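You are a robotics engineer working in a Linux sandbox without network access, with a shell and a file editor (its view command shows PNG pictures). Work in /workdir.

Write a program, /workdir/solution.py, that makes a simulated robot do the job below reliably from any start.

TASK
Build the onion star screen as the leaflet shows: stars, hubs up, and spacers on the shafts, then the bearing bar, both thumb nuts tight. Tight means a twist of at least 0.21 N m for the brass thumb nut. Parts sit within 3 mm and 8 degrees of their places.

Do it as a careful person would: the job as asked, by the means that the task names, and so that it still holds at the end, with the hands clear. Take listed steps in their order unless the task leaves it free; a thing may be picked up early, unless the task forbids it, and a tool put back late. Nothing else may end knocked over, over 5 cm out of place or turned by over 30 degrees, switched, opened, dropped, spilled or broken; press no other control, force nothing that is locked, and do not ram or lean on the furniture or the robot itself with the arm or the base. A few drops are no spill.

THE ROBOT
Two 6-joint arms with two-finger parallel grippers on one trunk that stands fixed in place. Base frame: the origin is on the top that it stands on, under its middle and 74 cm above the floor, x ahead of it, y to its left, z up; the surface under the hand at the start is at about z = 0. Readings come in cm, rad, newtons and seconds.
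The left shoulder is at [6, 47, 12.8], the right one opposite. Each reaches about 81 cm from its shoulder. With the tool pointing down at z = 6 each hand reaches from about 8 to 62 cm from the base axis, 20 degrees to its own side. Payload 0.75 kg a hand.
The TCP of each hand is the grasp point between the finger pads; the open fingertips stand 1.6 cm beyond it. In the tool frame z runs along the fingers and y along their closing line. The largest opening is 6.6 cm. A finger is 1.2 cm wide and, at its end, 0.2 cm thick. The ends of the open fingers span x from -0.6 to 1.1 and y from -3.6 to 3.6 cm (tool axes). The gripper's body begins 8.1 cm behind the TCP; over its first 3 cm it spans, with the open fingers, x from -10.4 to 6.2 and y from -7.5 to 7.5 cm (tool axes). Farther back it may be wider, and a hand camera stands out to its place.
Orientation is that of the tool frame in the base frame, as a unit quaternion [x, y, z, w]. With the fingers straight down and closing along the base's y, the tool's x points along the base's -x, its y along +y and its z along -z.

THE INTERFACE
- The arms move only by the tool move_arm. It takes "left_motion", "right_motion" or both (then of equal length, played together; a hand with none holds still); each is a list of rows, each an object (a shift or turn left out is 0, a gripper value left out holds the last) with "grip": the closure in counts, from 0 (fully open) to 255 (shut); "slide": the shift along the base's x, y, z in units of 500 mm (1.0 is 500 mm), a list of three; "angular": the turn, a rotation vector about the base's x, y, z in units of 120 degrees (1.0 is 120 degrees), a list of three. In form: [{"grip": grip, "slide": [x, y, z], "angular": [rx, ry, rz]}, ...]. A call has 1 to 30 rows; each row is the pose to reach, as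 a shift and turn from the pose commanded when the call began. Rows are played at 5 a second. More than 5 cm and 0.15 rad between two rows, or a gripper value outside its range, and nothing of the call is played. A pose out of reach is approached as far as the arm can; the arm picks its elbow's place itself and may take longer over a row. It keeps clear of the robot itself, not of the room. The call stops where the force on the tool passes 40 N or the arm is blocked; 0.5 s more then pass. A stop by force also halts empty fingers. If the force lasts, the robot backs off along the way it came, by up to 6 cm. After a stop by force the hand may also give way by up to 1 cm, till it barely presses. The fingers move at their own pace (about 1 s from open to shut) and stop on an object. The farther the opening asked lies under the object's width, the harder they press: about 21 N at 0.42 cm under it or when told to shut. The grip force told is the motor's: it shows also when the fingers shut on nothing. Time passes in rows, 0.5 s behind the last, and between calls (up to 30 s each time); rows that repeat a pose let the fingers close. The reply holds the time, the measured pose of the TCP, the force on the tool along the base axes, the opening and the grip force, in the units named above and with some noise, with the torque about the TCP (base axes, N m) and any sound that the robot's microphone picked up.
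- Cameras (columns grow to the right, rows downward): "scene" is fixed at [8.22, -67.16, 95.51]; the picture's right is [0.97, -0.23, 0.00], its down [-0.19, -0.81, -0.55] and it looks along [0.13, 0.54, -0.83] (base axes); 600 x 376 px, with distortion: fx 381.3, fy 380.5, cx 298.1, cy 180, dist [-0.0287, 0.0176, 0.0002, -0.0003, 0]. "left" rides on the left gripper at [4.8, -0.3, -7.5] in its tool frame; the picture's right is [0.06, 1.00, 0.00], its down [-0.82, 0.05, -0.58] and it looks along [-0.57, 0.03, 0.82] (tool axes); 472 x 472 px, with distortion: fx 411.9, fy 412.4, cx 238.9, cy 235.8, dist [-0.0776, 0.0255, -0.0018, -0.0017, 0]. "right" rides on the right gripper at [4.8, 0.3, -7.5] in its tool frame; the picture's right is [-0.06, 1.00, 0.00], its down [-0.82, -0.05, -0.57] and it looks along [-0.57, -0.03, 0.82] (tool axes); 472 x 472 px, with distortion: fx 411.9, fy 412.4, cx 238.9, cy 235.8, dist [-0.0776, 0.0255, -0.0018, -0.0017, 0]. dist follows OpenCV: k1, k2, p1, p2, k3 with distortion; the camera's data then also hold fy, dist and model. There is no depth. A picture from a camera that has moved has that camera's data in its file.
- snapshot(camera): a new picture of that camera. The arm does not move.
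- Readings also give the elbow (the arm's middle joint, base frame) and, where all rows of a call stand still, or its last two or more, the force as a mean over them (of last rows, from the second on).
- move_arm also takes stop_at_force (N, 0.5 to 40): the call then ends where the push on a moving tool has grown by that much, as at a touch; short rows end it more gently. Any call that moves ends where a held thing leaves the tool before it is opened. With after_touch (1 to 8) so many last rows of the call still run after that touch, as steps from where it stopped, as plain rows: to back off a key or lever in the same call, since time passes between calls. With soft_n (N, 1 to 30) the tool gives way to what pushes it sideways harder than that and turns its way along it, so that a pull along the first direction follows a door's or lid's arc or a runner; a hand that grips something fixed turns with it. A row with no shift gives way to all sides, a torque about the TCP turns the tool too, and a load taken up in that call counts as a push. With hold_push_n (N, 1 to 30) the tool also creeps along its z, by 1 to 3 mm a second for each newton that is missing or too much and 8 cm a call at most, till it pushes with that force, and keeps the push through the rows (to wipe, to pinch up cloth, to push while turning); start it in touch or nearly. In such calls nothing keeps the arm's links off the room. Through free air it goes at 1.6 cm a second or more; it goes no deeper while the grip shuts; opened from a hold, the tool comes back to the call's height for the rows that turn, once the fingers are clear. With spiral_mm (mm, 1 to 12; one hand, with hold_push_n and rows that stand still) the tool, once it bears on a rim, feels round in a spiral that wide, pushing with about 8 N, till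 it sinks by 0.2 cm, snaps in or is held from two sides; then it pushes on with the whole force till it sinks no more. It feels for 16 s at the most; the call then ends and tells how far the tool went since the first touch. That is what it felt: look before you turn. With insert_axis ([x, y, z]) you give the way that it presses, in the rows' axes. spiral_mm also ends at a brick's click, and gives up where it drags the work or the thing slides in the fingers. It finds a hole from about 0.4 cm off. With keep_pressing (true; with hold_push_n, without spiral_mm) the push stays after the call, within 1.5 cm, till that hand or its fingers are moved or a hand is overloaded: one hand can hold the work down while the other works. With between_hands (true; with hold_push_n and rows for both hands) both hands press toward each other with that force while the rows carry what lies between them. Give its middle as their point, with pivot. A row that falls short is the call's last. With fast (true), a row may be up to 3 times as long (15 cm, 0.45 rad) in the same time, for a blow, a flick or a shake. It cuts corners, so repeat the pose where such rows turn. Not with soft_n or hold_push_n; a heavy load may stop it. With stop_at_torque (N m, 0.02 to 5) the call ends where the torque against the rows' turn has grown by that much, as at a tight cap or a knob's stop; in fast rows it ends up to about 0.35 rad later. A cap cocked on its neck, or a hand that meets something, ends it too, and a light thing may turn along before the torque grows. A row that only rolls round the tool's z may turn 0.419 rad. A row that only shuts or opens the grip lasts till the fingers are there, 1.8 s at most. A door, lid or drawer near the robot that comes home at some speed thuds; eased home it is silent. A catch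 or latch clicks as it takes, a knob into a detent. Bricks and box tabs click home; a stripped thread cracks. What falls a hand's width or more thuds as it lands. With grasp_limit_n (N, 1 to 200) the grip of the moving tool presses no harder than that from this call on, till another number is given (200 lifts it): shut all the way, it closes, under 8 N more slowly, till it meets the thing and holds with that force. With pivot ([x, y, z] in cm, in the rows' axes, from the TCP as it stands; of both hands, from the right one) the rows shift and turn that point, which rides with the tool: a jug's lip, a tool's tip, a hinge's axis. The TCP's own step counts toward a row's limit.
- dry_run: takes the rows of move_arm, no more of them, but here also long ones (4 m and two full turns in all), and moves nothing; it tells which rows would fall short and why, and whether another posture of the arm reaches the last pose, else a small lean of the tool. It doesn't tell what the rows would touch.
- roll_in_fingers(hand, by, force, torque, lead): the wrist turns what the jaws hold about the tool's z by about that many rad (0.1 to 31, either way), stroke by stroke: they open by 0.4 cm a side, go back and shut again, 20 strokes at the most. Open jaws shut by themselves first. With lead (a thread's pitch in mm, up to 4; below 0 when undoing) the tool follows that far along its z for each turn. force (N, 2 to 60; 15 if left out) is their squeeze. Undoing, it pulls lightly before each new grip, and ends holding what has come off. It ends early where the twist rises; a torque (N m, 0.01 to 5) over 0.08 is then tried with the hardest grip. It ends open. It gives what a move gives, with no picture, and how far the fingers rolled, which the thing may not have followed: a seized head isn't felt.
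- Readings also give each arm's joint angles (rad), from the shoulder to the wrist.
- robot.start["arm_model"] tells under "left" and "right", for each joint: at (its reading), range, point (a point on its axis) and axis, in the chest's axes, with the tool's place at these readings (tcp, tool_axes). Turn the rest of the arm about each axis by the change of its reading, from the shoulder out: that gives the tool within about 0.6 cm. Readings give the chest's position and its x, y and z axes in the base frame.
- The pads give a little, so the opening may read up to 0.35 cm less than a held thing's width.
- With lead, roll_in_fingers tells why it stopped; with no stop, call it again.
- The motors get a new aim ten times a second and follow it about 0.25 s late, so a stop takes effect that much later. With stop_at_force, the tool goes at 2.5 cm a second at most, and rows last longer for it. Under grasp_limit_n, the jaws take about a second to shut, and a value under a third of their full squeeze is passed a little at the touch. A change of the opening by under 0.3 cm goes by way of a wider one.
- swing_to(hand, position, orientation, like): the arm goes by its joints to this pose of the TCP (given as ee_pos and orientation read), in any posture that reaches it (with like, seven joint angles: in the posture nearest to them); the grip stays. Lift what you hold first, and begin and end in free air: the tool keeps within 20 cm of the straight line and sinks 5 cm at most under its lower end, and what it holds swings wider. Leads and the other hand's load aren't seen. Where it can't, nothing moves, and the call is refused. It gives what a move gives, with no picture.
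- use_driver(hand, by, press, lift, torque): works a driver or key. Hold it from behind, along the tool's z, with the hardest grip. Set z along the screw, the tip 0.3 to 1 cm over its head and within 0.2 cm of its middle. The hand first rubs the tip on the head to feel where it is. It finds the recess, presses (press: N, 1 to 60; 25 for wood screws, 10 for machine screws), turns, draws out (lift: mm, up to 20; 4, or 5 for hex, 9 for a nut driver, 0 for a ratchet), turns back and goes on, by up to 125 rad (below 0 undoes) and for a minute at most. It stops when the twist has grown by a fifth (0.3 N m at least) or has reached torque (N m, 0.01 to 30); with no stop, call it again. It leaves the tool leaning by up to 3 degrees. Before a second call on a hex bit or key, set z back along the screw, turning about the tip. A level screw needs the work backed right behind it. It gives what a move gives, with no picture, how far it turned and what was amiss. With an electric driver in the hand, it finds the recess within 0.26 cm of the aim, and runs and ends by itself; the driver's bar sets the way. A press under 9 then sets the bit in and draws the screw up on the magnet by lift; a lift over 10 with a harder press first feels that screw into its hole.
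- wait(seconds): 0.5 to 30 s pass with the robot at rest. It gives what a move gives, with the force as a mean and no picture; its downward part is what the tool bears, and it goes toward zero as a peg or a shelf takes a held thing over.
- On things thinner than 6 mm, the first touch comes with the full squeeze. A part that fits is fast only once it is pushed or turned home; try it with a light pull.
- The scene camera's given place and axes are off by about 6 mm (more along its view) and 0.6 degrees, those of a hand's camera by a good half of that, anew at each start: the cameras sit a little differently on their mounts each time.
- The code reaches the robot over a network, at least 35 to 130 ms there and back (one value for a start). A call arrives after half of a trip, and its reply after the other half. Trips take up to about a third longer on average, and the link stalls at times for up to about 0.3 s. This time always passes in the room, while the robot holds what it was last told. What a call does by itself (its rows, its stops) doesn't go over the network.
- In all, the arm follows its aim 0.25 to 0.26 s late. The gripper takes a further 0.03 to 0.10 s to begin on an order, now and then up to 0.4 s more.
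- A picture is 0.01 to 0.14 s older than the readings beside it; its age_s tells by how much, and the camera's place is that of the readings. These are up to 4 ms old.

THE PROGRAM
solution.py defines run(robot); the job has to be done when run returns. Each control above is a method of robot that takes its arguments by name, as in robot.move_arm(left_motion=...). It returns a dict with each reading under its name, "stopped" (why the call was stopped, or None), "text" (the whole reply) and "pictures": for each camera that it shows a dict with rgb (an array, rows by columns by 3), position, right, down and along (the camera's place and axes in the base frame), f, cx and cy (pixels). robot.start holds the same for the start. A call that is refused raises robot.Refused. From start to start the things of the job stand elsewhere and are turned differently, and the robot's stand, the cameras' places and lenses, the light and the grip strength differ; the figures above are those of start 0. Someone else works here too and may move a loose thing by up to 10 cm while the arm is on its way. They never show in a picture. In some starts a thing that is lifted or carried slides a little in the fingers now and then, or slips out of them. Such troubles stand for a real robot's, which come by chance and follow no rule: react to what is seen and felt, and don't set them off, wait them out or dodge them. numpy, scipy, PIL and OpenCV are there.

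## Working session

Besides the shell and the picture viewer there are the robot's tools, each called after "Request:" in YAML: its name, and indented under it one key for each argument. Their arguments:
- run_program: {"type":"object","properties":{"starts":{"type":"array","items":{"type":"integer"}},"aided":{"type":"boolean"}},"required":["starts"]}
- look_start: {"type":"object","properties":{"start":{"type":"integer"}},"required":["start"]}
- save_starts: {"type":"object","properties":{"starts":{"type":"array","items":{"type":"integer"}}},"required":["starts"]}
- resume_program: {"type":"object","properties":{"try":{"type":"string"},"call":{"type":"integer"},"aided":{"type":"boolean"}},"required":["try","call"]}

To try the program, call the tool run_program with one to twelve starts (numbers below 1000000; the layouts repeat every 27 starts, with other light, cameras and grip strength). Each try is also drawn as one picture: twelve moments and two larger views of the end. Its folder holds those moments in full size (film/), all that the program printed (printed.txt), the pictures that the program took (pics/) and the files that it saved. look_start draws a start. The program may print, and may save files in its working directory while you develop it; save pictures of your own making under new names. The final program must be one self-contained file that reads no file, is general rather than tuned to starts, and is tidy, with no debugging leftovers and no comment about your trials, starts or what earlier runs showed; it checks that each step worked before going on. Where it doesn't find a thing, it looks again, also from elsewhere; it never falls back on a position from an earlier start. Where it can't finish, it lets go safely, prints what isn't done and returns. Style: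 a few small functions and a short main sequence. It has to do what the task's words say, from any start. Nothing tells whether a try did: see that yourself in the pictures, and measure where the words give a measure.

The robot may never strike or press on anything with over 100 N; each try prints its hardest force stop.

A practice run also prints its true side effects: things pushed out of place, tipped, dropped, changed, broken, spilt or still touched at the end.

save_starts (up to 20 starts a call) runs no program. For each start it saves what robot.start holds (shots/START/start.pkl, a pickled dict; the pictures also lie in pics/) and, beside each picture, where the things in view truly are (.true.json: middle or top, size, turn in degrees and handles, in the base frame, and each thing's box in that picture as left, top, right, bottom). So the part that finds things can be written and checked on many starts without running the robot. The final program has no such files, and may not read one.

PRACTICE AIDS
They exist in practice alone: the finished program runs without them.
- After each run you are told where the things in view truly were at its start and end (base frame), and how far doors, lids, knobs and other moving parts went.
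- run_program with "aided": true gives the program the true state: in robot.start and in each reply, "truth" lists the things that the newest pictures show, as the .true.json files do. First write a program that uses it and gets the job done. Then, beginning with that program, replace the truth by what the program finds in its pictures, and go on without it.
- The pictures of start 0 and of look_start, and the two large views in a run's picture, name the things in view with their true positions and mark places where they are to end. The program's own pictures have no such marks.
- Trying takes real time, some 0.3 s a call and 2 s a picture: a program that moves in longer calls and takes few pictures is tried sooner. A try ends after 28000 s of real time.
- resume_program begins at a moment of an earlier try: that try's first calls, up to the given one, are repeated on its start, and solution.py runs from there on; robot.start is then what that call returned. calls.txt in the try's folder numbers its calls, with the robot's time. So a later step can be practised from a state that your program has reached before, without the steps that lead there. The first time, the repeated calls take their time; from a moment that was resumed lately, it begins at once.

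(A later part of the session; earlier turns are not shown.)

Request:
run_program:
  starts: [48,51,52,53,54,55,56,57,58,59,60,61]

```text
start 48: the program ran to its end; ended at 1370 s after 716 calls; force stops 0; side effects: none; picture: runs/033_start48/film.png
truly, at the start (base frame, cm): cleaning star middle [21.6, 38.6, 1.1], turned 70.0 degrees; hex spacer middle [36.4, -10.1, 1.1], turned -102.0 degrees; cleaning star middle [16.8, -26.8, 1.1], turned 116.0 degrees; hex spacer middle [45.5, -10.9, 1.1], turned 98.0 degrees; cleaning star middle [22.9, 25.7, 1.1], turned -106.0 degrees; hex spacer middle [43.5, 0.8, 1.1], turned -174.0 degrees; cleaning star middle [38.6, -50.0, 1.1], turned -11.0 degrees; hex spacer middle [20.9, 10.2, 1.1], turned -172.0 degrees; cleaning star middle [9.0, 11.7, 1.1], turned 169.0 degrees; hex spacer middle [21.0, -4.6, 1.1], turned 72.0 degrees; cleaning star middle [23.8, -44.0, 1.1], turned 165.0 degrees; hex spacer middle [13.0, -6.2, 1.1], turned 62.0 degrees; cleaning star middle [39.7, -27.8, 1.1], turned -36.0 degrees; hex spacer middle [30.3, -21.0, 1.1], turned -97.0 degrees; cleaning star middle [36.5, 39.8, 1.1], turned -106.0 degrees; bearing bar middle [44.5, 19.5, 1.8], turned -90.0 degrees
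truly, at the end (base frame, cm): cleaning star middle [27.5, -0.1, 7.3], turned 152.0 degrees; cleaning star middle [27.5, -11.9, 11.6], turned 91.0 degrees; cleaning star middle [27.5, -11.9, 2.9], turned 30.0 degrees; cleaning star middle [27.5, -0.1, 11.6], turned -150.0 degrees; cleaning star middle [27.5, -6.0, 9.4], turned -150.0 degrees; cleaning star middle [27.5, -11.9, 7.3], turned -30.0 degrees; cleaning star middle [27.5, -0.1, 2.9], turned -150.0 degrees; bearing bar middle [27.4, -5.9, 13.4], turned -90.0 degrees; brass thumb nut middle [27.5, 5.8, 14.6], turned 99.0 degrees; wooden rest middle [44.5, 19.5, 0.7], turned -90.0 degrees
Trying again: the orange star has moved.
Trying again: the orange star isn't as it was.
ALL DONE

start 51: the program ran to its end; ended at 1329 s after 685 calls; force stops 0; side effects: none; picture: runs/033_start51/film.png
truly, at the start (base frame, cm): cleaning star middle [15.9, 29.0, 1.1], turned 140.0 degrees; hex spacer middle [25.7, 2.8, 1.1], turned 21.0 degrees; cleaning star middle [20.6, -27.7, 1.1], turned 108.0 degrees; hex spacer middle [41.9, 7.9, 1.1], turned 58.0 degrees; cleaning star middle [34.4, 21.5, 1.1], turned -76.0 degrees; hex spacer middle [49.1, -17.4, 1.1], turned 107.0 degrees; cleaning star middle [40.8, -48.2, 1.1], turned -20.0 degrees; hex spacer middle [57.1, -35.0, 1.1], turned -45.0 degrees; cleaning star middle [11.8, -1.2, 1.1], turned -173.0 degrees; hex spacer middle [24.5, -14.0, 1.1], turned 126.0 degrees; cleaning star middle [29.0, -40.8, 1.1], turned -112.0 degrees; hex spacer middle [64.8, 20.7, 1.1], turned 11.0 degrees; cleaning star middle [37.2, -22.8, 1.1], turned -82.0 degrees; hex spacer middle [49.5, -23.2, 1.1], turned 153.0 degrees; cleaning star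 middle [38.9, 36.0, 1.1], turned 111.0 degrees; bearing bar middle [49.1, 21.0, 1.8], turned -89.0 degrees
truly, at the end (base frame, cm): cleaning star middle [32.5, -0.1, 7.3], turned -151.0 degrees; cleaning star middle [32.5, -11.9, 7.3], turned 93.0 degrees; hex spacer middle [32.5, -0.1, 9.4], turned 28.0 degrees; cleaning star middle [32.5, -6.0, 5.1], turned -90.0 degrees; cleaning star middle [32.5, -11.9, 2.9], turned 30.0 degrees; cleaning star middle [32.5, -0.1, 11.6], turned -90.0 degrees; hex spacer middle [32.5, -6.0, 2.9], turned 90.0 degrees; cleaning star middle [32.5, -6.0, 9.4], turned -89.0 degrees; cleaning star middle [32.5, -12.0, 11.6], turned -90.0 degrees; cleaning star middle [32.5, -0.1, 2.9], turned 90.0 degrees; bearing bar middle [32.4, -6.0, 13.4], turned -90.0 degrees; brass thumb nut middle [32.5, -17.8, 14.6], turned 178.0 degrees; brass thumb nut middle [32.5, 5.8, 14.6], turned 137.0 degrees; wooden rest middle [49.1, 21.0, 0.7], turned -89.0 degrees
Trying again: the spacer isn't as it was.
ALL DONE

start 52: the program ran to its end; ended at 1554 s after 674 calls; force stops 0; side effects: none; picture: runs/033_start52/film.png
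truly, at the start (base frame, cm): cleaning star middle [34.1, 26.4, 1.1], turned 64.0 degrees; hex spacer middle [43.9, -8.1, 1.1], turned -162.0 degrees; cleaning star middle [47.5, -49.7, 1.1], turned -31.0 degrees; hex spacer middle [42.2, 2.2, 1.1], turned 63.0 degrees; cleaning star middle [37.1, 14.8, 1.1], turned -8.0 degrees; hex spacer middle [22.6, -8.3, 1.1], turned -36.0 degrees; cleaning star middle [54.3, -35.5, 1.1], turned -160.0 degrees; hex spacer middle [28.3, -24.4, 1.1], turned -48.0 degrees; cleaning star middle [15.3, 4.7, 1.1], turned -11.0 degrees; hex spacer middle [25.6, 6.4, 1.1], turned -137.0 degrees; cleaning star middle [19.5, -36.2, 1.1], turned -85.0 degrees; hex spacer middle [14.4, -23.1, 1.1], turned 128.0 degrees; cleaning star middle [39.2, -27.9, 1.1], turned 56.0 degrees; hex spacer middle [50.1, -20.0, 1.1], turned 155.0 degrees; cleaning star middle [37.7, 40.7, 1.1], turned 113.0 degrees; bearing bar middle [49.5, 19.5, 1.8], turned -90.0 degrees
truly, at the end (base frame, cm): cleaning star middle [32.5, -0.1, 7.3], turned 31.0 degrees; hex spacer middle [32.5, -6.0, 7.3], turned -149.0 degrees; cleaning star middle [32.5, -11.9, 2.9], turned 30.0 degrees; hex spacer middle [32.5, -0.1, 5.1], turned 30.0 degrees; cleaning star middle [32.5, -6.0, 5.1], turned -30.0 degrees; cleaning star middle [32.5, -11.9, 7.3], turned -91.0 degrees; hex spacer middle [32.5, -11.9, 9.4], turned 30.0 degrees; cleaning star middle [32.5, -0.1, 11.6], turned -30.0 degrees; hex spacer middle [32.5, -11.9, 5.1], turned -149.0 degrees; cleaning star middle [32.5, -6.0, 9.4], turned -90.0 degrees; cleaning star middle [32.5, -11.9, 11.6], turned 90.0 degrees; hex spacer middle [32.5, -0.1, 9.4], turned -149.0 degrees; cleaning star middle [32.5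, -0.1, 2.9], turned 90.0 degrees; bearing bar middle [32.4, -5.9, 13.4], turned -90.0 degrees; brass thumb nut middle [32.5, -17.8, 14.6], turned -21.0 degrees; brass thumb nut middle [2.1, 9.3, 1.4], turned 173.0 degrees
Trying again: the thumb nut doesn't come up with the fingers.
Trying again: the thumb nut isn't as it was.
Trying again: the thumb nut isn't as it was.
Trying again: the thumb nut can't be taken as planned.
Trying again: no thumb nut can be reached.
Trying again: no thumb nut can be reached.
Trying again: no thumb nut can be reached.
Not done: still to be fitted are thumb nut

start 53: the program ran to its end; ended at 1394 s after 709 calls; force stops 0; side effects: none; picture: runs/033_start53/film.png
truly, at the start (base frame, cm): cleaning star middle [14.1, 33.2, 1.1], turned -167.0 degrees; hex spacer middle [24.9, -3.8, 1.1], turned -87.0 degrees; cleaning star middle [20.6, -31.2, 1.1], turned -123.0 degrees; cleaning star middle [36.3, 21.8, 1.1], turned 168.0 degrees; hex spacer middle [40.6, 3.1, 1.1], turned -127.0 degrees; cleaning star middle [43.0, -44.7, 1.1], turned -61.0 degrees; hex spacer middle [54.7, -33.2, 1.1], turned 2.0 degrees; cleaning star middle [7.7, 13.6, 1.1], turned -29.0 degrees; hex spacer middle [39.5, -6.2, 1.1], turned 23.0 degrees; cleaning star middle [26.9, -46.2, 1.1], turned -115.0 degrees; cleaning star middle [43.5, -24.9, 1.1], turned 176.0 degrees; hex spacer middle [40.9, -14.6, 1.1], turned 158.0 degrees; cleaning star middle [29.1, 37.8, 1.1], turned -19.0 degrees; bearing bar middle [48.8, 19.7, 1.8], turned -93.0 degrees; brass thumb nut middle [31.2, -25.0, 0.8], turned -119.0 degrees; brass thumb nut middle [42.7, -32.6, 0.8], turned -80.0 degrees
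truly, at the end (base frame, cm): cleaning star middle [32.5, -0.1, 7.3], turned 30.0 degrees; cleaning star middle [32.5, -11.9, 7.3], turned -90.0 degrees; cleaning star middle [32.5, -6.0, 5.1], turned 149.0 degrees; cleaning star middle [32.5, -11.9, 2.9], turned -30.0 degrees; cleaning star middle [32.5, -0.1, 11.6], turned -30.0 degrees; cleaning star middle [32.5, -6.0, 9.4], turned -29.0 degrees; cleaning star middle [32.5, -11.9, 11.6], turned -151.0 degrees; cleaning star middle [32.5, -0.1, 2.9], turned -30.0 degrees; bearing bar middle [32.4, -5.9, 13.4], turned -90.0 degrees; brass thumb nut middle [32.5, 5.8, 14.6], turned -81.0 degrees; wooden rest middle [48.8, 19.7, 0.7], turned -93.0 degrees
ALL DONE

start 54: the program ran to its end; ended at 1334 s after 696 calls; force stops 0; side effects: none; picture: runs/033_start54/film.png
truly, at the start (base frame, cm): cleaning star middle [13.8, 24.6, 1.1], turned 81.0 degrees; hex spacer middle [38.9, -20.4, 1.1], turned 113.0 degrees; cleaning star middle [9.7, -13.1, 1.1], turned 162.0 degrees; hex spacer middle [23.1, -5.9, 1.1], turned 88.0 degrees; cleaning star middle [30.4, 19.3, 1.1], turned -176.0 degrees; hex spacer middle [42.6, -12.5, 1.1], turned -20.0 degrees; cleaning star middle [47.2, -47.1, 1.1], turned -90.0 degrees; hex spacer middle [48.2, -11.1, 1.1], turned -115.0 degrees; cleaning star middle [14.0, 4.1, 1.1], turned 159.0 degrees; hex spacer middle [57.5, 27.0, 1.1], turned -88.0 degrees; cleaning star middle [35.0, -45.3, 1.1], turned -33.0 degrees; hex spacer middle [47.2, -29.2, 1.1], turned 58.0 degrees; cleaning star middle [27.0, -28.5, 1.1], turned 58.0 degrees; hex spacer middle [39.3, -1.6, 1.1], turned -29.0 degrees; cleaning star middle [32.9, 34.0, 1.1],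 turned 151.0 degrees; bearing bar middle [48.8, 21.7, 1.8], turned -90.0 degrees
truly, at the end (base frame, cm): cleaning star middle [32.5, -0.1, 7.3], turned 150.0 degrees; cleaning star middle [32.5, -11.9, 11.6], turned 151.0 degrees; cleaning star middle [32.5, -6.0, 5.1], turned 149.0 degrees; cleaning star middle [32.5, -11.9, 2.9], turned -30.0 degrees; cleaning star middle [32.5, -0.1, 11.6], turned 150.0 degrees; hex spacer middle [32.5, -0.1, 5.1], turned -150.0 degrees; cleaning star middle [32.5, -6.0, 9.4], turned 30.0 degrees; cleaning star middle [32.5, -11.9, 7.3], turned 89.0 degrees; cleaning star middle [32.5, -0.1, 2.9], turned 90.0 degrees; bearing bar middle [32.4, -5.9, 13.4], turned -90.0 degrees; brass thumb nut middle [32.5, 5.8, 14.6], turned 57.0 degrees; brass thumb nut middle [32.5, -17.8, 14.6], turned 118.0 degrees; wooden rest middle [48.8, 21.7, 0.7], turned -90.0 degrees
ALL DONE

start 55: the program ran to its end; ended at 1295 s after 688 calls; force stops 0; side effects: none; picture: runs/033_start55/film.png
truly, at the start (base frame, cm): cleaning star middle [20.0, 41.5, 1.1], turned -28.0 degrees; hex spacer middle [23.1, -3.3, 1.1], turned 95.0 degrees; cleaning star middle [54.7, -31.7, 1.1], turned 148.0 degrees; hex spacer middle [40.2, -3.2, 1.1], turned 166.0 degrees; cleaning star middle [38.5, 24.5, 1.1], turned 46.0 degrees; hex spacer middle [16.5, -9.1, 1.1], turned 78.0 degrees; cleaning star middle [33.9, -35.6, 1.1], turned 119.0 degrees; hex spacer middle [40.9, 6.0, 1.1], turned 24.0 degrees; cleaning star middle [18.4, 19.9, 1.1], turned -140.0 degrees; hex spacer middle [28.9, 19.2, 1.1], turned 79.0 degrees; cleaning star middle [8.3, -20.5, 1.1], turned 147.0 degrees; hex spacer middle [42.5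, 13.4, 1.1], turned -97.0 degrees; cleaning star middle [37.3, -17.9, 1.1], turned -104.0 degrees; hex spacer middle [47.7, -16.2, 1.1], turned -137.0 degrees; cleaning star middle [34.3, 38.6, 1.1], turned -7.0 degrees; bearing bar middle [49.2, 28.8, 1.8], turned -92.0 degrees
truly, at the end (base frame, cm): cleaning star middle [32.5, 9.9, 2.9], turned -90.0 degrees; cleaning star middle [32.5, -1.9, 7.3], turned -149.0 degrees; hex spacer middle [32.5, -1.9, 5.1], turned 30.0 degrees; cleaning star middle [32.5, 4.0, 5.1], turned 30.0 degrees; cleaning star middle [32.5, -1.9, 2.9], turned 150.0 degrees; cleaning star middle [32.5, 9.9, 11.6], turned -148.0 degrees; hex spacer middle [32.5, 9.9, 5.1], turned 150.0 degrees; cleaning star middle [32.5, 4.0, 9.4], turned 150.0 degrees; cleaning star middle [32.5, -1.9, 11.6], turned -90.0 degrees; cleaning star middle [32.5, 9.9, 7.3], turned -31.0 degrees; bearing bar middle [32.5, 4.1, 13.4], turned -90.0 degrees; brass thumb nut middle [32.5, 15.8, 14.6], turned -122.0 degrees; brass thumb nut middle [32.5, -7.8, 14.6], turned 99.0 degrees; wooden rest middle [49.2, 28.8, 0.7], turned -92.0 degrees
ALL DONE

start 56: the program ran to its end; ended at 1319 s after 688 calls; force stops 0; side effects: none; picture: runs/033_start56/film.png
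truly, at the start (base frame, cm): cleaning star middle [10.2, 22.2, 1.1], turned 172.0 degrees; hex spacer middle [17.2, -7.8, 1.1], turned 108.0 degrees; cleaning star middle [27.5, -25.9, 1.1], turned -34.0 degrees; hex spacer middle [22.7, 17.2, 1.1], turned 104.0 degrees; cleaning star middle [34.8, 14.6, 1.1], turned -12.0 degrees; hex spacer middle [43.5, 1.2, 1.1], turned 58.0 degrees; cleaning star middle [38.5, -44.1, 1.1], turned -92.0 degrees; hex spacer middle [18.3, -22.6, 1.1], turned 21.0 degrees; cleaning star middle [20.7, 7.2, 1.1], turned -40.0 degrees; hex spacer middle [41.5, -16.1, 1.1], turned -125.0 degrees; cleaning star middle [11.6, -34.3, 1.1], turned -151.0 degrees; hex spacer middle [23.6, -10.9, 1.1], turned -158.0 degrees; cleaning star middle [45.1, -27.5, 1.1], turned -52.0 degrees; hex spacer middle [50.7, 0.3, 1.1], turned 104.0 degrees; cleaning star middle [29.6, 26.1, 1.1], turned 3.0 degrees; bearing bar middle [48.6, 19.7, 1.8], turned -93.0 degrees
truly, at the end (base frame, cm): cleaning star middle [32.5, -0.1, 7.3], turned 148.0 degrees; hex spacer middle [32.5, -6.0, 7.3], turned 89.0 degrees; cleaning star middle [32.5, -11.9, 11.6], turned -29.0 degrees; cleaning star middle [32.5, -6.0, 5.1], turned -30.0 degrees; hex spacer middle [32.5, -0.1, 9.4], turned 90.0 degrees; cleaning star middle [32.5, -11.9, 2.9], turned -31.0 degrees; hex spacer middle [32.5, -11.9, 5.1], turned 30.0 degrees; cleaning star middle [32.5, -0.1, 11.6], turned -30.0 degrees; cleaning star middle [32.5, -6.0, 9.4], turned -91.0 degrees; hex spacer middle [32.5, -6.0, 2.9], turned 150.0 degrees; cleaning star middle [32.5, -11.9, 7.3], turned -30.0 degrees; cleaning star middle [32.5, -0.1, 2.9], turned -30.0 degrees; bearing bar middle [32.5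, -6.0, 13.4], turned -90.0 degrees; brass thumb nut middle [32.5, -17.8, 14.6], turned 120.0 degrees; brass thumb nut middle [32.5, 5.8, 14.6], turned 37.0 degrees; wooden rest middle [48.6, 19.7, 0.7], turned -93.0 degrees
ALL DONE

start 57: the program ran to its end; ended at 1368 s after 675 calls; force stops 0; side effects: none; picture: runs/033_start57/film.png
truly, at the start (base frame, cm): cleaning star middle [15.1, 31.1, 1.1], turned -48.0 degrees; hex spacer middle [40.8, -23.1, 1.1], turned -42.0 degrees; cleaning star middle [20.6, -34.1, 1.1], turned -116.0 degrees; hex spacer middle [40.1, -6.9, 1.1], turned -138.0 degrees; cleaning star middle [37.4, 15.2, 1.1], turned -79.0 degrees; hex spacer middle [28.4, 10.4, 1.1], turned -67.0 degrees; cleaning star middle [48.3, -42.2, 1.1], turned -166.0 degrees; hex spacer middle [58.8, -31.2, 1.1], turned -83.0 degrees; cleaning star middle [9.9, 12.7, 1.1], turned -116.0 degrees; hex spacer middle [43.0, -17.6, 1.1], turned -75.0 degrees; cleaning star middle [33.7, -41.3, 1.1], turned -161.0 degrees; hex spacer middle [40.5, 6.3, 1.1], turned -7.0 degrees; cleaning star middle [20.5, -16.0, 1.1], turned 166.0 degrees; hex spacer middle [50.1, -18.1, 1.1], turned 80.0 degrees; cleaning star middle [30.4, 31.7, 1.1], turned 105.0 degrees; bearing bar middle [48.4, 18.2, 1.8], turned -91.0 degrees
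truly, at the end (base frame, cm): cleaning star middle [32.5, -0.1, 7.3], turned 91.0 degrees; hex spacer middle [32.5, -6.0, 11.6], turned 30.0 degrees; cleaning star middle [32.5, -11.9, 7.3], turned -91.0 degrees; hex spacer middle [32.5, -6.0, 2.9], turned -90.0 degrees; cleaning star middle [32.5, -6.0, 5.1], turned -90.0 degrees; hex spacer middle [32.5, -0.1, 5.1], turned -29.0 degrees; cleaning star middle [32.5, -11.9, 2.9], turned -90.0 degrees; hex spacer middle [32.5, -11.9, 9.4], turned -91.0 degrees; cleaning star middle [32.5, -0.1, 11.6], turned -91.0 degrees; hex spacer middle [32.5, -6.0, 7.3], turned -30.0 degrees; cleaning star middle [32.5, -6.0, 9.4], turned -89.0 degrees; hex spacer middle [32.5, -11.9, 5.1], turned -30.0 degrees; cleaning star middle [32.5, -11.9, 11.6], turned 151.0 degrees; hex spacer middle [32.5, -0.1, 9.4], turned 90.0 degrees; cleaning star middle [32.5, -0.1, 2.9], turned 90.0 degrees; bearing bar middle [32.5, -6.1, 13.4], turned -90.0 degrees
ALL DONE

start 58: the program ran to its end; ended at 1314 s after 686 calls; force stops 0; side effects: none; picture: runs/033_start58/film.png
truly, at the start (base frame, cm): cleaning star middle [9.2, 20.2, 1.1], turned 6.0 degrees; hex spacer middle [28.8, 19.5, 1.1], turned 143.0 degrees; cleaning star middle [27.4, -16.8, 1.1], turned -8.0 degrees; hex spacer middle [35.8, -11.8, 1.1], turned -162.0 degrees; cleaning star middle [38.2, 20.8, 1.1], turned -42.0 degrees; hex spacer middle [26.4, -3.8, 1.1], turned -61.0 degrees; cleaning star middle [42.1, -35.6, 1.1], turned 39.0 degrees; hex spacer middle [37.8, -25.2, 1.1], turned -93.0 degrees; cleaning star middle [22.1, 10.0, 1.1], turned -81.0 degrees; hex spacer middle [49.0, 2.0, 1.1], turned -108.0 degrees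; cleaning star middle [21.5, -34.1, 1.1], turned -59.0 degrees; hex spacer middle [38.1, -19.0, 1.1], turned -116.0 degrees; cleaning star middle [60.6, -29.2, 1.1], turned 128.0 degrees; hex spacer middle [47.4, -14.9, 1.1], turned 80.0 degrees; cleaning star middle [38.6, 45.8, 1.1], turned -164.0 degrees; bearing bar middle [49.5, 29.5, 1.8], turned -90.0 degrees
truly, at the end (base frame, cm): cleaning star middle [32.5, 9.9, 7.3], turned 30.0 degrees; cleaning star middle [32.5, -1.9, 11.6], turned -31.0 degrees; cleaning star middle [32.5, 4.0, 5.1], turned 31.0 degrees; hex spacer middle [32.5, 4.0, 2.9], turned -31.0 degrees; cleaning star middle [32.5, -1.9, 2.9], turned 89.0 degrees; cleaning star middle [32.5, 9.9, 11.6], turned -89.0 degrees; cleaning star middle [32.5, 4.0, 9.4], turned -29.0 degrees; cleaning star middle [32.5, -1.9, 7.3], turned -150.0 degrees; hex spacer middle [32.5, 9.9, 9.4], turned 150.0 degrees; cleaning star middle [32.5, 9.9, 2.9], turned 150.0 degrees; bearing bar middle [32.5, 4.1, 13.4], turned -90.0 degrees; brass thumb nut middle [32.5, -7.8, 14.6], turned -41.0 degrees; brass thumb nut middle [32.5, 15.8, 14.6], turned -142.0 degrees; wooden rest middle [49.5, 29.5, 0.7], turned -90.0 degrees
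ALL DONE

start 59: the program ran to its end; ended at 1308 s after 698 calls; force stops 0; side effects: none; picture: runs/033_start59/film.png
truly, at the start (base frame, cm): cleaning star middle [23.7, 36.9, 1.1], turned 174.0 degrees; hex spacer middle [39.2, -3.4, 1.1], turned 90.0 degrees; cleaning star middle [13.3, -5.2, 1.1], turned 161.0 degrees; hex spacer middle [49.5, 8.5, 1.1], turned -29.0 degrees; cleaning star middle [41.8, 26.0, 1.1], turned -76.0 degrees; hex spacer middle [47.3, -9.4, 1.1], turned 150.0 degrees; cleaning star middle [39.1, -39.0, 1.1], turned 147.0 degrees; hex spacer middle [18.4, -16.2, 1.1], turned 44.0 degrees; cleaning star middle [19.8, 20.3, 1.1], turned -75.0 degrees; hex spacer middle [41.7, 13.2, 1.1], turned 48.0 degrees; cleaning star middle [10.1, -30.2, 1.1], turned -109.0 degrees; hex spacer middle [20.1, 5.5, 1.1], turned 151.0 degrees; cleaning star middle [36.7, -24.2, 1.1], turned 98.0 degrees; cleaning star middle [36.3, 42.9, 1.1], turned -35.0 degrees; bearing bar middle [54.8, 30.9, 1.8], turned -85.0 degrees; brass thumb nut middle [39.2, -13.9, 0.8], turned -63.0 degrees
truly, at the end (base frame, cm): cleaning star middle [32.5, 9.9, 7.3], turned -89.0 degrees; cleaning star middle [32.5, -1.9, 11.6], turned 151.0 degrees; cleaning star middle [32.5, 4.0, 5.1], turned -90.0 degrees; cleaning star middle [32.5, 9.9, 11.6], turned -89.0 degrees; cleaning star middle [32.5, 4.0, 9.4], turned -90.0 degrees; cleaning star middle [32.5, -1.9, 7.3], turned 149.0 degrees; cleaning star middle [32.5, 9.9, 2.9], turned -90.0 degrees; bearing bar middle [32.4, 4.1, 13.4], turned -90.0 degrees; brass thumb nut middle [32.5, 15.8, 14.6], turned -83.0 degrees; brass thumb nut middle [32.5, -7.8, 14.6], turned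 -121.0 degrees; wooden rest middle [54.8, 30.9, 0.7], turned -85.0 degrees
Trying again: the spacer isn't as it was.
ALL DONE

start 60: the program ran to its end; ended at 1311 s after 685 calls; force stops 0; side effects: none; picture: runs/033_start60/film.png
truly, at the start (base frame, cm): cleaning star middle [17.5, 35.5, 1.1], turned 74.0 degrees; hex spacer middle [45.5, -6.4, 1.1], turned 44.0 degrees; cleaning star middle [23.8, -24.5, 1.1], turned -175.0 degrees; hex spacer middle [11.8, -4.0, 1.1], turned 180.0 degrees; cleaning star middle [37.7, 23.9, 1.1], turned -100.0 degrees; hex spacer middle [50.0, -38.0, 1.1], turned -135.0 degrees; cleaning star middle [51.2, -46.5, 1.1], turned -84.0 degrees; hex spacer middle [40.3, -21.2, 1.1], turned -120.0 degrees; cleaning star middle [13.9, 10.6, 1.1], turned 168.0 degrees; hex spacer middle [26.4, 2.1, 1.1], turned -164.0 degrees; cleaning star middle [36.6, -46.0, 1.1], turned 105.0 degrees; hex spacer middle [37.7, 11.8, 1.1], turned -44.0 degrees; cleaning star middle [40.9, -30.0, 1.1], turned 175.0 degrees; hex spacer middle [48.9, -20.6, 1.1], turned -48.0 degrees; cleaning star middle [35.6, 38.2, 1.1], turned -25.0 degrees; bearing bar middle [48.1, 19.5, 1.8], turned -87.0 degrees
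truly, at the end (base frame, cm): cleaning star middle [32.5, -0.1, 7.3], turned -30.0 degrees; cleaning star middle [32.5, -11.9, 11.6], turned -151.0 degrees; cleaning star middle [32.5, -6.0, 5.1], turned -149.0 degrees; cleaning star middle [32.5, -0.1, 11.6], turned 149.0 degrees; cleaning star middle [32.5, -6.0, 9.4], turned 150.0 degrees; cleaning star middle [32.5, -0.1, 2.9], turned -90.0 degrees; bearing bar middle [32.4, -5.9, 13.4], turned -90.0 degrees; brass thumb nut middle [32.5, 5.8, 14.6], turned -102.0 degrees; wooden rest middle [48.1, 19.5, 0.7], turned -87.0 degrees
ALL DONE

start 61: the program ran to its end; ended at 1255 s after 669 calls; force stops 0; side effects: none; picture: runs/033_start61/film.png
truly, at the start (base frame, cm): cleaning star middle [20.2, 43.6, 1.1], turned 41.0 degrees; hex spacer middle [39.3, -5.8, 1.1], turned -5.0 degrees; cleaning star middle [18.5, -6.1, 1.1], turned 111.0 degrees; hex spacer middle [21.3, 8.6, 1.1], turned 35.0 degrees; cleaning star middle [33.7, 31.9, 1.1], turned -19.0 degrees; hex spacer middle [34.4, 7.6, 1.1], turned 90.0 degrees; cleaning star middle [38.3, -39.6, 1.1], turned -36.0 degrees; hex spacer middle [22.9, -17.8, 1.1], turned 129.0 degrees; cleaning star middle [6.3, 18.7, 1.1], turned 82.0 degrees; hex spacer middle [30.1, 20.7, 1.1], turned -42.0 degrees; cleaning star middle [16.6, -35.1, 1.1], turned 9.0 degrees; hex spacer middle [40.9, 4.7, 1.1], turned 35.0 degrees; cleaning star middle [32.9, -20.4, 1.1], turned 112.0 degrees; hex spacer middle [12.3, 3.9, 1.1], turned 27.0 degrees; cleaning star middle [39.1, 49.9, 1.1], turned 6.0 degrees; bearing bar middle [43.7, 26.5, 1.8], turned -88.0 degrees
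truly, at the end (base frame, cm): cleaning star middle [27.5, 9.9, 7.3], turned -30.0 degrees; cleaning star middle [27.5, -1.9, 11.6], turned 150.0 degrees; hex spacer middle [27.5, -1.9, 5.1], turned 34.0 degrees; cleaning star middle [27.5, 4.0, 5.1], turned -30.0 degrees; cleaning star middle [27.5, -1.9, 2.9], turned 30.0 degrees; cleaning star middle [27.5, 9.9, 11.6], turned 91.0 degrees; hex spacer middle [27.5, 9.9, 5.1], turned 30.0 degrees; cleaning star middle [27.5, 4.0, 9.4], turned 29.0 degrees; cleaning star middle [27.5, -1.9, 7.3], turned 150.0 degrees; cleaning star middle [27.5, 9.9, 2.9], turned -31.0 degrees; bearing bar middle [27.5, 4.0, 13.4], turned -90.0 degrees; brass thumb nut middle [27.5, -7.8, 14.6], turned -80.0 degrees; brass thumb nut middle [27.5, 15.8, 14.6], turned -83.0 degrees; wooden rest middle [43.7, 26.5, 0.7], turned -88.0 degrees
Trying again: the orange star has moved.
Trying again: the orange star isn't as it was.
ALL DONE
```

```bash
cd /workdir && ls && grep -v KEY runs/033_start52/log.txt | tail -120
```

```text
bak
base.py
build.sh
cal1.py
dev.py
dl.sh
ed.py
final.sh
geo1.pkl
geo1.py
geo2.pkl
geo2.py
geo3.py
geo4.pkl
geo4.py
geo5.pkl
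geo5.py
geo6.py
kin.py
lib0.py
lint.py
mar.py
mg.py
mont.py
pics
pj.py
plot.py
resume.py
runs
sel.py
shots
shp.py
solution.py
src
start0
stats.py
sv.py
t1.py
t10.py
t11.py
t12.py
t13.py
t14.py
t15.py
t16.py
t17.py
t18.py
t2.py
t3.py
t4.py
t5.py
t6.py
t7.py
t8.py
t9.py
t_cal.py
view
vis0.py
  [132] hold [0.0, -0.0, -0.0, -0.0, 0.0, 0.1] sup 0.93 w 2.9 25.1
  [132] sink 14.67 [0.05, -0.07, 0.06, -0.0, 0.2, 0.0] [1.8, 1.3, 2.6] 2.4
  [132] sink 14.37 [0.05, -0.05, 0.13, 0.0, 0.1, 0.0] [1.0, 1.7, 5.6] 2.4
  [132] start 14.41 [-0.3, -0.5, 4.1]
CHECK 33 thumb nut call 481
  [133] nut [0.07, -0.03, 0.65, -0.1, 0.0, 8.0] 0.97
  [134] nut [-0.02, -0.05, 0.64, 0.0, -0.1, 8.1] 0.94
  [134] settle 2 [[0.01, -0.05, -0.21]]
  [135] nut [-0.02, -0.06, 0.56, -0.0, -0.1, 1.2] 0.95
  [135] settle 1 [[-0.03, -0.01, 0.1]]
  [136] nut [-0.01, -0.08, 0.49, 0.0, -0.2, -4.2] 0.93
  [136] settle 1 [[0.05, -0.07, 0.1]]
  [137] nut [-0.08, -0.01, 0.44, 0.0, -0.0, 10.6] 0.95
  [137] settle 2 [[-0.08, -0.0, -0.24]]
  [138] nut [-0.04, -0.05, 0.35, 0.0, -0.2, 4.8] 0.96
  [138] settle 1 [[-0.09, 0.02, -0.01]]
  [139] nut [-0.01, -0.05, 0.25, 0.2, -0.0, 0.5] 0.94
  [139] settle 1 [[-0.07, -0.01, 0.01]]
  [140] nut [-0.01, -0.06, 0.16, -0.1, 0.0, 15.4] 0.93
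  [140] settle 1 [[-0.14, 0.03, 0.05]]
  [141] nut [-0.03, -0.06, 0.11, -0.1, 0.2, -9.0] 0.94
  [141] settle 1 [[-0.09, 0.05, -0.05]]
  [142] nut [-0.01, -0.05, 0.01, 0.0, -0.1, 5.9] 0.95
  [142] settle 1 [[-0.11, -0.07, 0.0]]
  [143] nut [-0.0, -0.05, -0.05, -0.1, -0.1, 1.1] 0.93
  [143] settle 1 [[-0.15, -0.01, 0.01]]
STOP right row 3 (right hand): the torque grew by the amount asked 1029.0 [ 32.36 -17.57  16.02] [-2.2 -2.5  0.6]
  [144] nut [0.04, -0.02, -0.03, -0.2, -0.0, 8.3] 0.96
  [144] settle 1 [[0.02, -0.1, -0.14]]
  [145] nut [0.03, -0.05, -0.05, -0.2, 0.2, 8.2] 0.92
  [145] settle 1 [[0.07, -0.06, -0.08]]
STOP right row 5 (right hand): the torque grew by the amount asked 1045.5 [ 32.9  -17.59  15.93] [-2.7 -2.4  0.1]
  [146] nut [0.02, -0.06, -0.03, -0.1, 0.2, 2.3] 0.93
  [146] settle 1 [[0.08, 0.0, -0.28]]
STOP right row 4 (right hand): the torque grew by the amount asked 1052.7 [ 32.92 -17.64  15.73] [-3.  -2.4  0.4]
CHECK 34 thumb nut call 566
== thumb nut [11.8 13.8] from [ 11.7 -34.    0.8] 0 VIA [14. -4.] t 1055.6
  [147] inspect [11.72, -34.03, -0.14, 0.1, -0.0, 7.6] moved [-0.01, -0.05, -0.12] 0.75
  [147] plan right 3.28 heading 67.58 tilt 9.91 to lean 0.0
  [147] settle 1 [[0.0, 0.01, -0.03]]
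  [148] pre [-0.01, 0.0, 0.04, -0.1, 0.0, 0.6] 0.95
  [148] down [-0.03, -0.11, -0.03] [0.0, 0.4, 3.7]
  [148] settle 1 [[-0.03, -0.07, -0.06]]
  [149] seek right missing []
CHECK 35 thumb nut call 582
== thumb nut [11.8 13.8] from [13.9 -3.9  0.6] 0  t 1091.3
  [150] inspect [13.81, -4.03, 0.05, -0.1, 0.0, 1.6] moved [-0.05, -0.15, 0.26] 0.87
  [150] plan left 0.52 heading -68.38 tilt 0.08 to lean 0.0
  [150] settle 1 [[-0.14, 0.07, 0.05]]
  [151] pre [0.02, -0.0, -0.09, 0.0, 0.1, 0.1] 0.98
  [151] down [-0.16, 0.1, 0.14] [0.9, -1.4, 2.8]
  [152] hold [0.02, -0.08, -0.0, 0.0, -0.1, -1.3] sup 0.97 w 2.71 25.0
  [153] hold [-0.0, 0.0, 0.0, 0.1, 0.0, -0.0] sup 0.92 w 2.71 24.6
  [153] settle 1 [[-0.03, 0.05, 0.11], [-0.03, 0.05, 0.11]]
  [154] hold [0.0, 0.0, -0.0, 0.1, 0.0, 0.0] sup 0.91 w 2.71 24.4
  [154] sink 14.67 [-0.02, 0.06, 0.2, 0.1, 0.0, -0.0] [8.7, -12.8, 2.7] 3.1
  [154] sink 14.37 [0.03, 0.07, 0.34, -0.3, 0.0, 0.1] [8.2, -10.5, 1.8] 3.1
  [154] start 14.98 [1.1, -1.6, 0.4]
CHECK 36 thumb nut call 605
  [155] nut [0.04, 0.02, -0.15, -0.1, 0.2, 0.1] 0.11
  [156] seek left missing ['thumb nut']
  [157] seek left missing ['thumb nut']
  [158] seek left missing ['thumb nut']
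  [158] suspect [48.38, 10.82, 1.49] 99.72 0.85
  [159] inspect [47.79, 11.95, 0.89, 89.2, -6.7, -90.2] moved [-0.59, 0.33, -0.59] 0.83
CHECK 37 thumb nut call 617
== thumb nut [11.8 13.8] from [47.8 11.2  0.9] 89 VIA [38.  23.2] t 1200.8
  [160] inspect [47.76, 11.94, 0.89, 89.3, -4.9, -90.0] moved [-0.02, -0.02, -0.0] 0.77
  [160] plan left 9.28 heading -89.91 tilt 28.98 to lean 30.0
  [160] settle 3 [[-0.03, 0.01, -0.35]]
  [161] pre [0.39, 0.34, -0.11, 0.2, 0.0, -5.0] 0.54
  [161] down [-0.06, 0.01, 0.14] [-9.7, 12.8, 0.0]
Trying again: the thumb nut doesn't come up with the fingers.
CHECK 38 thumb nut call 630
  [162] seek left missing ['thumb nut']
  [163] seek left missing ['thumb nut']
  [163] suspect [47.78, 27.92, 0.97] 59.04 0.79
  [164] inspect [47.81, 29.53, 1.16, 88.5, 10.1, -86.1] moved [0.08, 0.81, 0.21] 0.78
CHECK 39 thumb nut call 636
== thumb nut [11.8 13.8] from [47.9 28.7  1.2] 89 VIA [38.95 18.  ] t 1276.2
Trying again: the thumb nut isn't as it was.
CHECK 40 thumb nut call 638
  [166] seek left missing ['thumb nut']
  [167] seek left missing ['thumb nut']
  [167] suspect [47.39, 28.89, 2.44] 84.59 0.85
  [168] inspect [47.81, 29.55, 1.23, 85.0, 6.4, -86.1] moved [0.48, -0.13, -1.14] 0.8
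CHECK 41 thumb nut call 644
== thumb nut [11.8 13.8] from [47.9 28.8  1.3] 85 VIA [31.25753788 20.        ] t 1329.0
Trying again: the thumb nut isn't as it was.
CHECK 42 thumb nut call 646
  [170] seek left missing ['thumb nut']
  [171] seek left missing ['thumb nut']
  [171] suspect [47.38, 28.93, 2.6] 85.32 0.81
  [172] inspect [47.82, 29.56, 1.19, 85.8, 6.7, -85.9] moved [0.5, -0.17, -1.36] 0.85
CHECK 43 thumb nut call 652
== thumb nut [11.8 13.8] from [47.9 28.8  1.2] 86 VIA [39.13989035 18.        ] t 1379.8
  [173] inspect [47.86, 29.5, 0.58, 81.4, -1.5, -84.3] moved [0.03, -0.05, -0.55] 0.78
Trying again: the thumb nut can't be taken as planned.
CHECK 44 thumb nut call 654
Trying again: no thumb nut can be reached.
CHECK 45 thumb nut call 654
  [174] seek left missing ['thumb nut']
  [175] seek left missing ['thumb nut']
  [175] suspect [47.71, 28.78, 1.94] 82.61 0.84
  [176] inspect [47.9, 29.52, 1.03, 85.7, 3.4, -85.8] moved [0.24, -0.05, -0.85] 0.82
CHECK 46 thumb nut call 660
Trying again: no thumb nut can be reached.
CHECK 47 thumb nut call 660
  [177] seek left missing ['thumb nut']
  [178] seek left missing ['thumb nut']
  [178] suspect [47.68, 28.79, 1.88] 82.12 0.87
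  [179] inspect [47.94, 29.52, 1.13, 104.4, 14.3, -84.4] moved [0.32, -0.05, -0.97] 0.74
CHECK 48 thumb nut call 666
Trying again: no thumb nut can be reached.
CHECK 49 thumb nut call 666
  [180] seek left missing ['thumb nut']
  [181] seek left missing ['thumb nut']
  [181] suspect [48.05, 28.24, 1.26] 98.64 0.87
  [182] inspect [47.8, 29.45, 1.38, 93.0, -1.6, -86.4] moved [-0.19, 0.41, 0.08] 0.8
Not done: still to be fitted are thumb nut
```

```bash
cd /workdir && wc -l src/* && cat src/l_main.py src/j_carry.py
```

```text
   111 src/a_geo.py
   155 src/b_fit.py
   108 src/c_shapes.py
   157 src/d_arm.py
   202 src/e_find.py
    62 src/f_cal.py
   140 src/g_world.py
   171 src/h_plan.py
   122 src/i_look.py
   121 src/j_carry.py
   151 src/k_fit.py
   116 src/l_main.py
    37 src/w_debug.py
    74 src/x_arm0.py
    21 src/x_bar1.py
    27 src/x_drop.py
    23 src/x_dry.py
    45 src/x_exp1.py
    25 src/x_exp2.py
    16 src/x_exp3.py
    34 src/x_nut1.py
    34 src/x_nut2.py
    29 src/x_nut3.py
    22 src/x_nut4.py
   215 src/x_oldwork.py
    24 src/x_set.py
    20 src/x_slip.py
    12 src/x_undo.py
  2274 total


# ---------------------------------------------------------------- the job

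EVEN_LAYER = ((SPACER, SHAFTS[1]), (ORANGE_STAR, SHAFTS[0]), (ORANGE_STAR, SHAFTS[2]))
ODD_LAYER = ((SPACER, SHAFTS[0]), (SPACER, SHAFTS[2]), (GREEN_STAR, SHAFTS[1]))


def seats_of(frame):
    """The leaflet's steps: five layers of stars and spacers, the bar, the nuts."""
    seats, bar_top = [], POST_TOP + BAR_HEIGHT
    for number, layer in enumerate([EVEN_LAYER, ODD_LAYER] * 2 + [EVEN_LAYER]):
        z = COLLAR_TOP + number * HUB_HEIGHT
        seats += [Seat(kind, frame @ shift(0, y, z), SHAFT_TOP - z) for kind, y in layer]
    seats.append(Seat(BAR, raised(frame, POST_TOP), STUD_TOP - POST_TOP))
    return seats + [Seat(NUT, frame @ shift(0, y, bar_top), STUD_TOP - bar_top) for y in POSTS]


def plans_aside(bench, part):
    return (plan_transfer(bench.arms, bench.relief(part), part, place) for place in free_places(bench, part)[:5])


def rank(bench, seat, part):
    """Spacers close to the frame go first, while the stacks are low; each side's parts go to that side."""
    x, y, _ = apply(inv(bench.frame), part.middle)
    side = np.sign(round((inv(bench.frame) @ seat.pose)[1, 3]))
    return part.kind is not SPACER or np.hypot(x, max(0, abs(y) - 7)) > 10, -side * y if side else abs(y)


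def plans_for(bench, seat):
    """Plans that lead toward filling a seat, the best first, with None for those that can't be made.
    Fallen parts are seen to first; as a last resort, the neighbours of a needed part are put aside."""
    for part in bench.loose:
        if not part.upright:
            yield plan_righting(bench, bench.arms, part)
        elif part.fallen:
            yield plan_transfer(bench.arms, bench.relief(part), part, seat) if part.kind is seat.kind else None
            yield from plans_aside(bench, part)
    parts, awkward = [part for part in bench.loose if part.kind is seat.kind and part.upright], []
    parts.sort(key=partial(rank, bench, seat))
    for plan in filter(None, (plan_transfer(bench.arms, bench.relief(part), part, seat) for part in parts)):
        yield plan if plan.cost < 8 else None
        awkward.append(plan)
    yield from (plan_by_way_of_table(bench, part, seat) for part in parts)
    yield from awkward
    for part, other in sorted(itertools.permutations(bench.loose, 2), key=lambda pair: Part.distance(*pair)):
        if part.kind is seat.kind and other.kind is not BAR and other.upright and other.distance(part) < 9:
            yield from plans_aside(bench, other)


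def carry_out(bench, plan):
    """Take a plan's part to its seat. If that fails with the part still in the hand, it is put back."""
    plan = approach(bench, plan)
    arm, seat, kind = plan.arm, plan.seat, plan.seat.kind
    try:
        hold = pick(bench, plan)
        if seat.on_frame:
            {BAR: lay_on, NUT: start_on}.get(kind, slide_on)(bench, arm, seat, measure_hold(arm, kind, hold))
        else:
            set_down(bench, plan, placing(arm, bench.relief(), seat, plan.hold)[1])
    except Trouble:
        if arm.holding:
            arm.shunned.append(arm.pose())
            put_back(bench, plan)
        raise


def fill(bench, seat):
    """Get a part onto the seat, going on from whatever is seen after any trouble. False if that doesn't succeed."""
    plan, patience, confirm = None, 16, screw_down if seat.kind is NUT else check_seat
    while patience > 0:
        patience -= 1
        try:
            CHECK(bench, seat.kind.name)  # DEBUG
            if seat.kind not in bench.missing():
                plan = first_of(plans_for(bench, seat))
                if plan is None:
                    bench.forget_around(seat.kind)
                    raise Trouble(f"no {seat.kind.name} can be reached")
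                print('==', plan.part.kind.name, brief(inv(bench.frame) @ seat.pose)[1:3].round(1), 'from', plan.part.middle.round(1), round(lean_of(plan.part.pose) / DEG), '' if plan.seat.on_frame else 'VIA %s' % plan.seat.pose[:2, 3], 't', max(a.reply['time'] for a in bench.arms))  # DEBUG
                carry_out(bench, plan)
            elif plan and plan.seat is seat and confirm(bench, plan.arm, seat):
                bench.fitted.append(Part(seat.kind, seat.pose))
                return True
            else:
                seek(bench)
                patience -= 3 * (seat.kind in bench.missing())
        except Trouble as trouble:
            print(f"Trying again: {trouble}.")
            bench.busy.shunned += [bench.busy.pose()] + ([plan.grasp] if plan else [])
    return False


def prepare(arms):
    """Survey the bench, from other places if that doesn't work. None if the frame isn't found."""
    for offset in (shift(), shift(-2, 0, 3), shift(2, 0, 2)):
        with suppress(Trouble):
            return survey(arms, offset)
    return None


def run(robot):
    if RESUME[0]: globals()['prepare'] = lambda arms: RESTORE(robot); globals()['Arm'].__init__ = lambda *a: None  # DEBUG
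    bench = prepare([Arm(robot, "left"), Arm(robot, "right")])
    if bench is None:
        print("Not done: the frame wasn't found, so nothing is built.")
        return
    seats = seats_of(bench.frame)
    seats = seats[len(bench.fitted):]  # DEBUG
    while seats and fill(bench, seats[0]):
        seats.pop(0)
    with suppress(Trouble):
        park(bench)
    if seats:
        print("Not done: still to be fitted are", ", ".join(seat.kind.name for seat in seats))
    else: print('ALL DONE')  # DEBUG


# ---------------------------------------------------------------- taking and carrying a part

def approach(bench, plan):
    """Bring the open fingers over a plan's part. Gives the plan as it stands after looking closely."""
    arm, kind = plan.arm, plan.part.kind
    part = inspect(bench, arm, plan.part, yaw_of(plan.grasp))
    if part.upright:
        plan = plan_transfer([arm], bench.relief(part), part, plan.seat)
    else:
        plan = plan_righting(bench, [arm], part)
    if plan is None:
        raise Trouble(f"the {kind.name} can't be taken as planned")
    dbg('plan', arm.side, plan.cost, 'heading', yaw_of(plan.grasp) / DEG, 'tilt', 180 - lean_of(plan.grasp) / DEG, 'to lean', lean_of(plan.seat.pose) / DEG)  # DEBUG
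    arm.grip(plan.width + ROOM_TO_GRASP)
    travel(bench, arm, [raised(plan.grasp, HOVER + 0.6)], hand_body(plan.width + ROOM_TO_GRASP))
    arm.settle(raised(plan.grasp, HOVER - 0.6), 0.2)
    fit = fit_part(arm.look(), kind, part.pose, [0.3] * 3 + [0.05 if part.fallen else 0.004] * 2 + [0.05])
    moved = apply(fit.pose, kind.middle) - part.middle
    SHOW(kind, fit.pose)  # DEBUG
    dbg('pre', brief(inv(part.pose) @ fit.pose), fit.support)  # DEBUG
    if fit.support > 0.6 and norm(moved[:2]) < 0.6:
        part.pose = shift(*moved) @ part.pose
    elif not part.fallen:
        raise Trouble(f"the {kind.name} has moved")
    return plan


def holds(arm, width):
    """Whether the fingers press on something of that width. The pads give a little."""
    return arm.holding and -0.5 < arm.width - width < 0.1


def reach_down(arm, pose):
    """Come straight down to a pose, and go on while the arm lags in free air. False if it is stopped."""
    free = arm.move(raised(pose, 1.2), pose, stride=0.7)
    for _ in range(3):
        lag = (arm.pose() - pose)[2, 3]
        if free and lag > 0.2 and arm.force[2] < 7:
            free = arm.move(raised(arm.aim(), -min(lag, 0.4)))
    return free


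def pick(bench, plan):
    """Take a plan's part. Gives the tool's pose in the part's frame as the fingers shut."""
    arm, name = plan.arm, plan.part.kind.name
    if not reach_down(arm, plan.grasp):
        arm.move(raised(plan.grasp, HOVER))
        raise Trouble(f"the fingers don't get down to the {name}")
    dbg('down', (arm.pose() - plan.grasp)[:3, 3], arm.force)  # DEBUG
    arm.grip(0)
    hold, arm.parted_at = inv(plan.part.pose) @ arm.pose(), plan.part.pose
    bench.loose.remove(plan.part)
    if not (arm.move(raised(plan.grasp, HOVER + 0.5), stride=1.0, stop_at_force=30) and arm.holding):
        let_go(arm, plan.width, HOVER)
        raise Trouble(f"the {name} doesn't come up with the fingers")
    return hold


def measure_hold(arm, kind, hold):
    """How the part really sits in the fingers."""
    view = arm.look()
    tool = arm.pose(view.reading)
    fit = fit_part(view, kind, tool @ inv(hold), [0.3] * 3 + [0.05, 0.05, 0.1])
    SHOW(kind, fit.pose)  # DEBUG
    dbg('hold', brief(turn_z(-yaw_of(hold)) @ hold @ inv(tool) @ fit.pose @ turn_z(yaw_of(hold))), 'sup', fit.support, 'w', arm.width, arm.reply[arm.side + '_grasp_force'])  # DEBUG
    if not arm.holding:
        raise Trouble(f"the {kind.name} isn't in the fingers")
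    if fit.support < 0.55:
        raise Trouble(f"the {kind.name} sits askew in the fingers")
    return inv(fit.pose) @ tool


def load_of(kind, hold):
    """Points on the hand and on the part in it, in the tool frame."""
    return np.vstack([hand_body(kind.width), apply(inv(hold), kind.bulk)])


def bring(bench, arm, seat, hold):
    """Carry the part to just above its seat. Gives the part's pose on the seat, and the hold as it is then."""
    holes = [(0, y, 0) for y in (POSTS if seat.kind is BAR else (-1, 1))]
    tolerance = 0.1 if seat.kind in (BAR, NUT) else 0.15
    for _ in range(4):
        cost, pose = placing(arm, bench.relief(), seat, hold)
        if cost == np.inf:
            raise Trouble(f"the {seat.kind.name} sits askew in the fingers")
        travel(bench, arm, [raised(pose @ hold, seat.entry + 1.4)], load_of(seat.kind, hold))
        hold = measure_hold(arm, seat.kind, hold)
        arm.settle(raised(pose @ hold, seat.entry + 0.4), tolerance, apply(inv(hold), holes))
        before, hold = hold, measure_hold(arm, seat.kind, hold)
        if abs(apply(before @ inv(hold), holes) - holes).max() < 0.08:
            break
    return pose, hold


def let_go(arm, width, rise):
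    arm.grip(width + ROOM_TO_RELEASE)
    arm.move(raised(arm.aim(), rise), stride=2.0)


def set_down(bench, plan, pose):
    """Put the held part down at a pose, and look how it has come to rest."""
    arm, release = plan.arm, pose @ plan.hold
    travel(bench, arm, [raised(release, HOVER)], load_of(plan.part.kind, plan.hold))
    arm.settle(raised(release, 1.3), 0.25)
    arm.move(release, stride=0.4, stop_at_force=8)
    if plan.part.fallen: arm.look(); SHOW(plan.part.kind, pose); dbg('release', (arm.pose() - release)[:3, 3], arm.width)  # DEBUG
    let_go(arm, plan.width, HOVER + 0.5)
    seek(bench)


def put_back(bench, plan):
    """Return the held part to where it was taken from, or else lower it onto what is under it."""
    arm = plan.arm
    with suppress(Trouble):
        set_down(bench, plan, raised(plan.part.pose, 0.2))
    if arm.holding:
        gap = -bench.relief().overlap(load_of(plan.part.kind, plan.hold), arm.aim(), MARGINS[-1])
        arm.move(raised(arm.aim(), -max(0.0, gap - 0.2)), stride=1.0, stop_at_force=20)
        let_go(arm, plan.width, HOVER)
```

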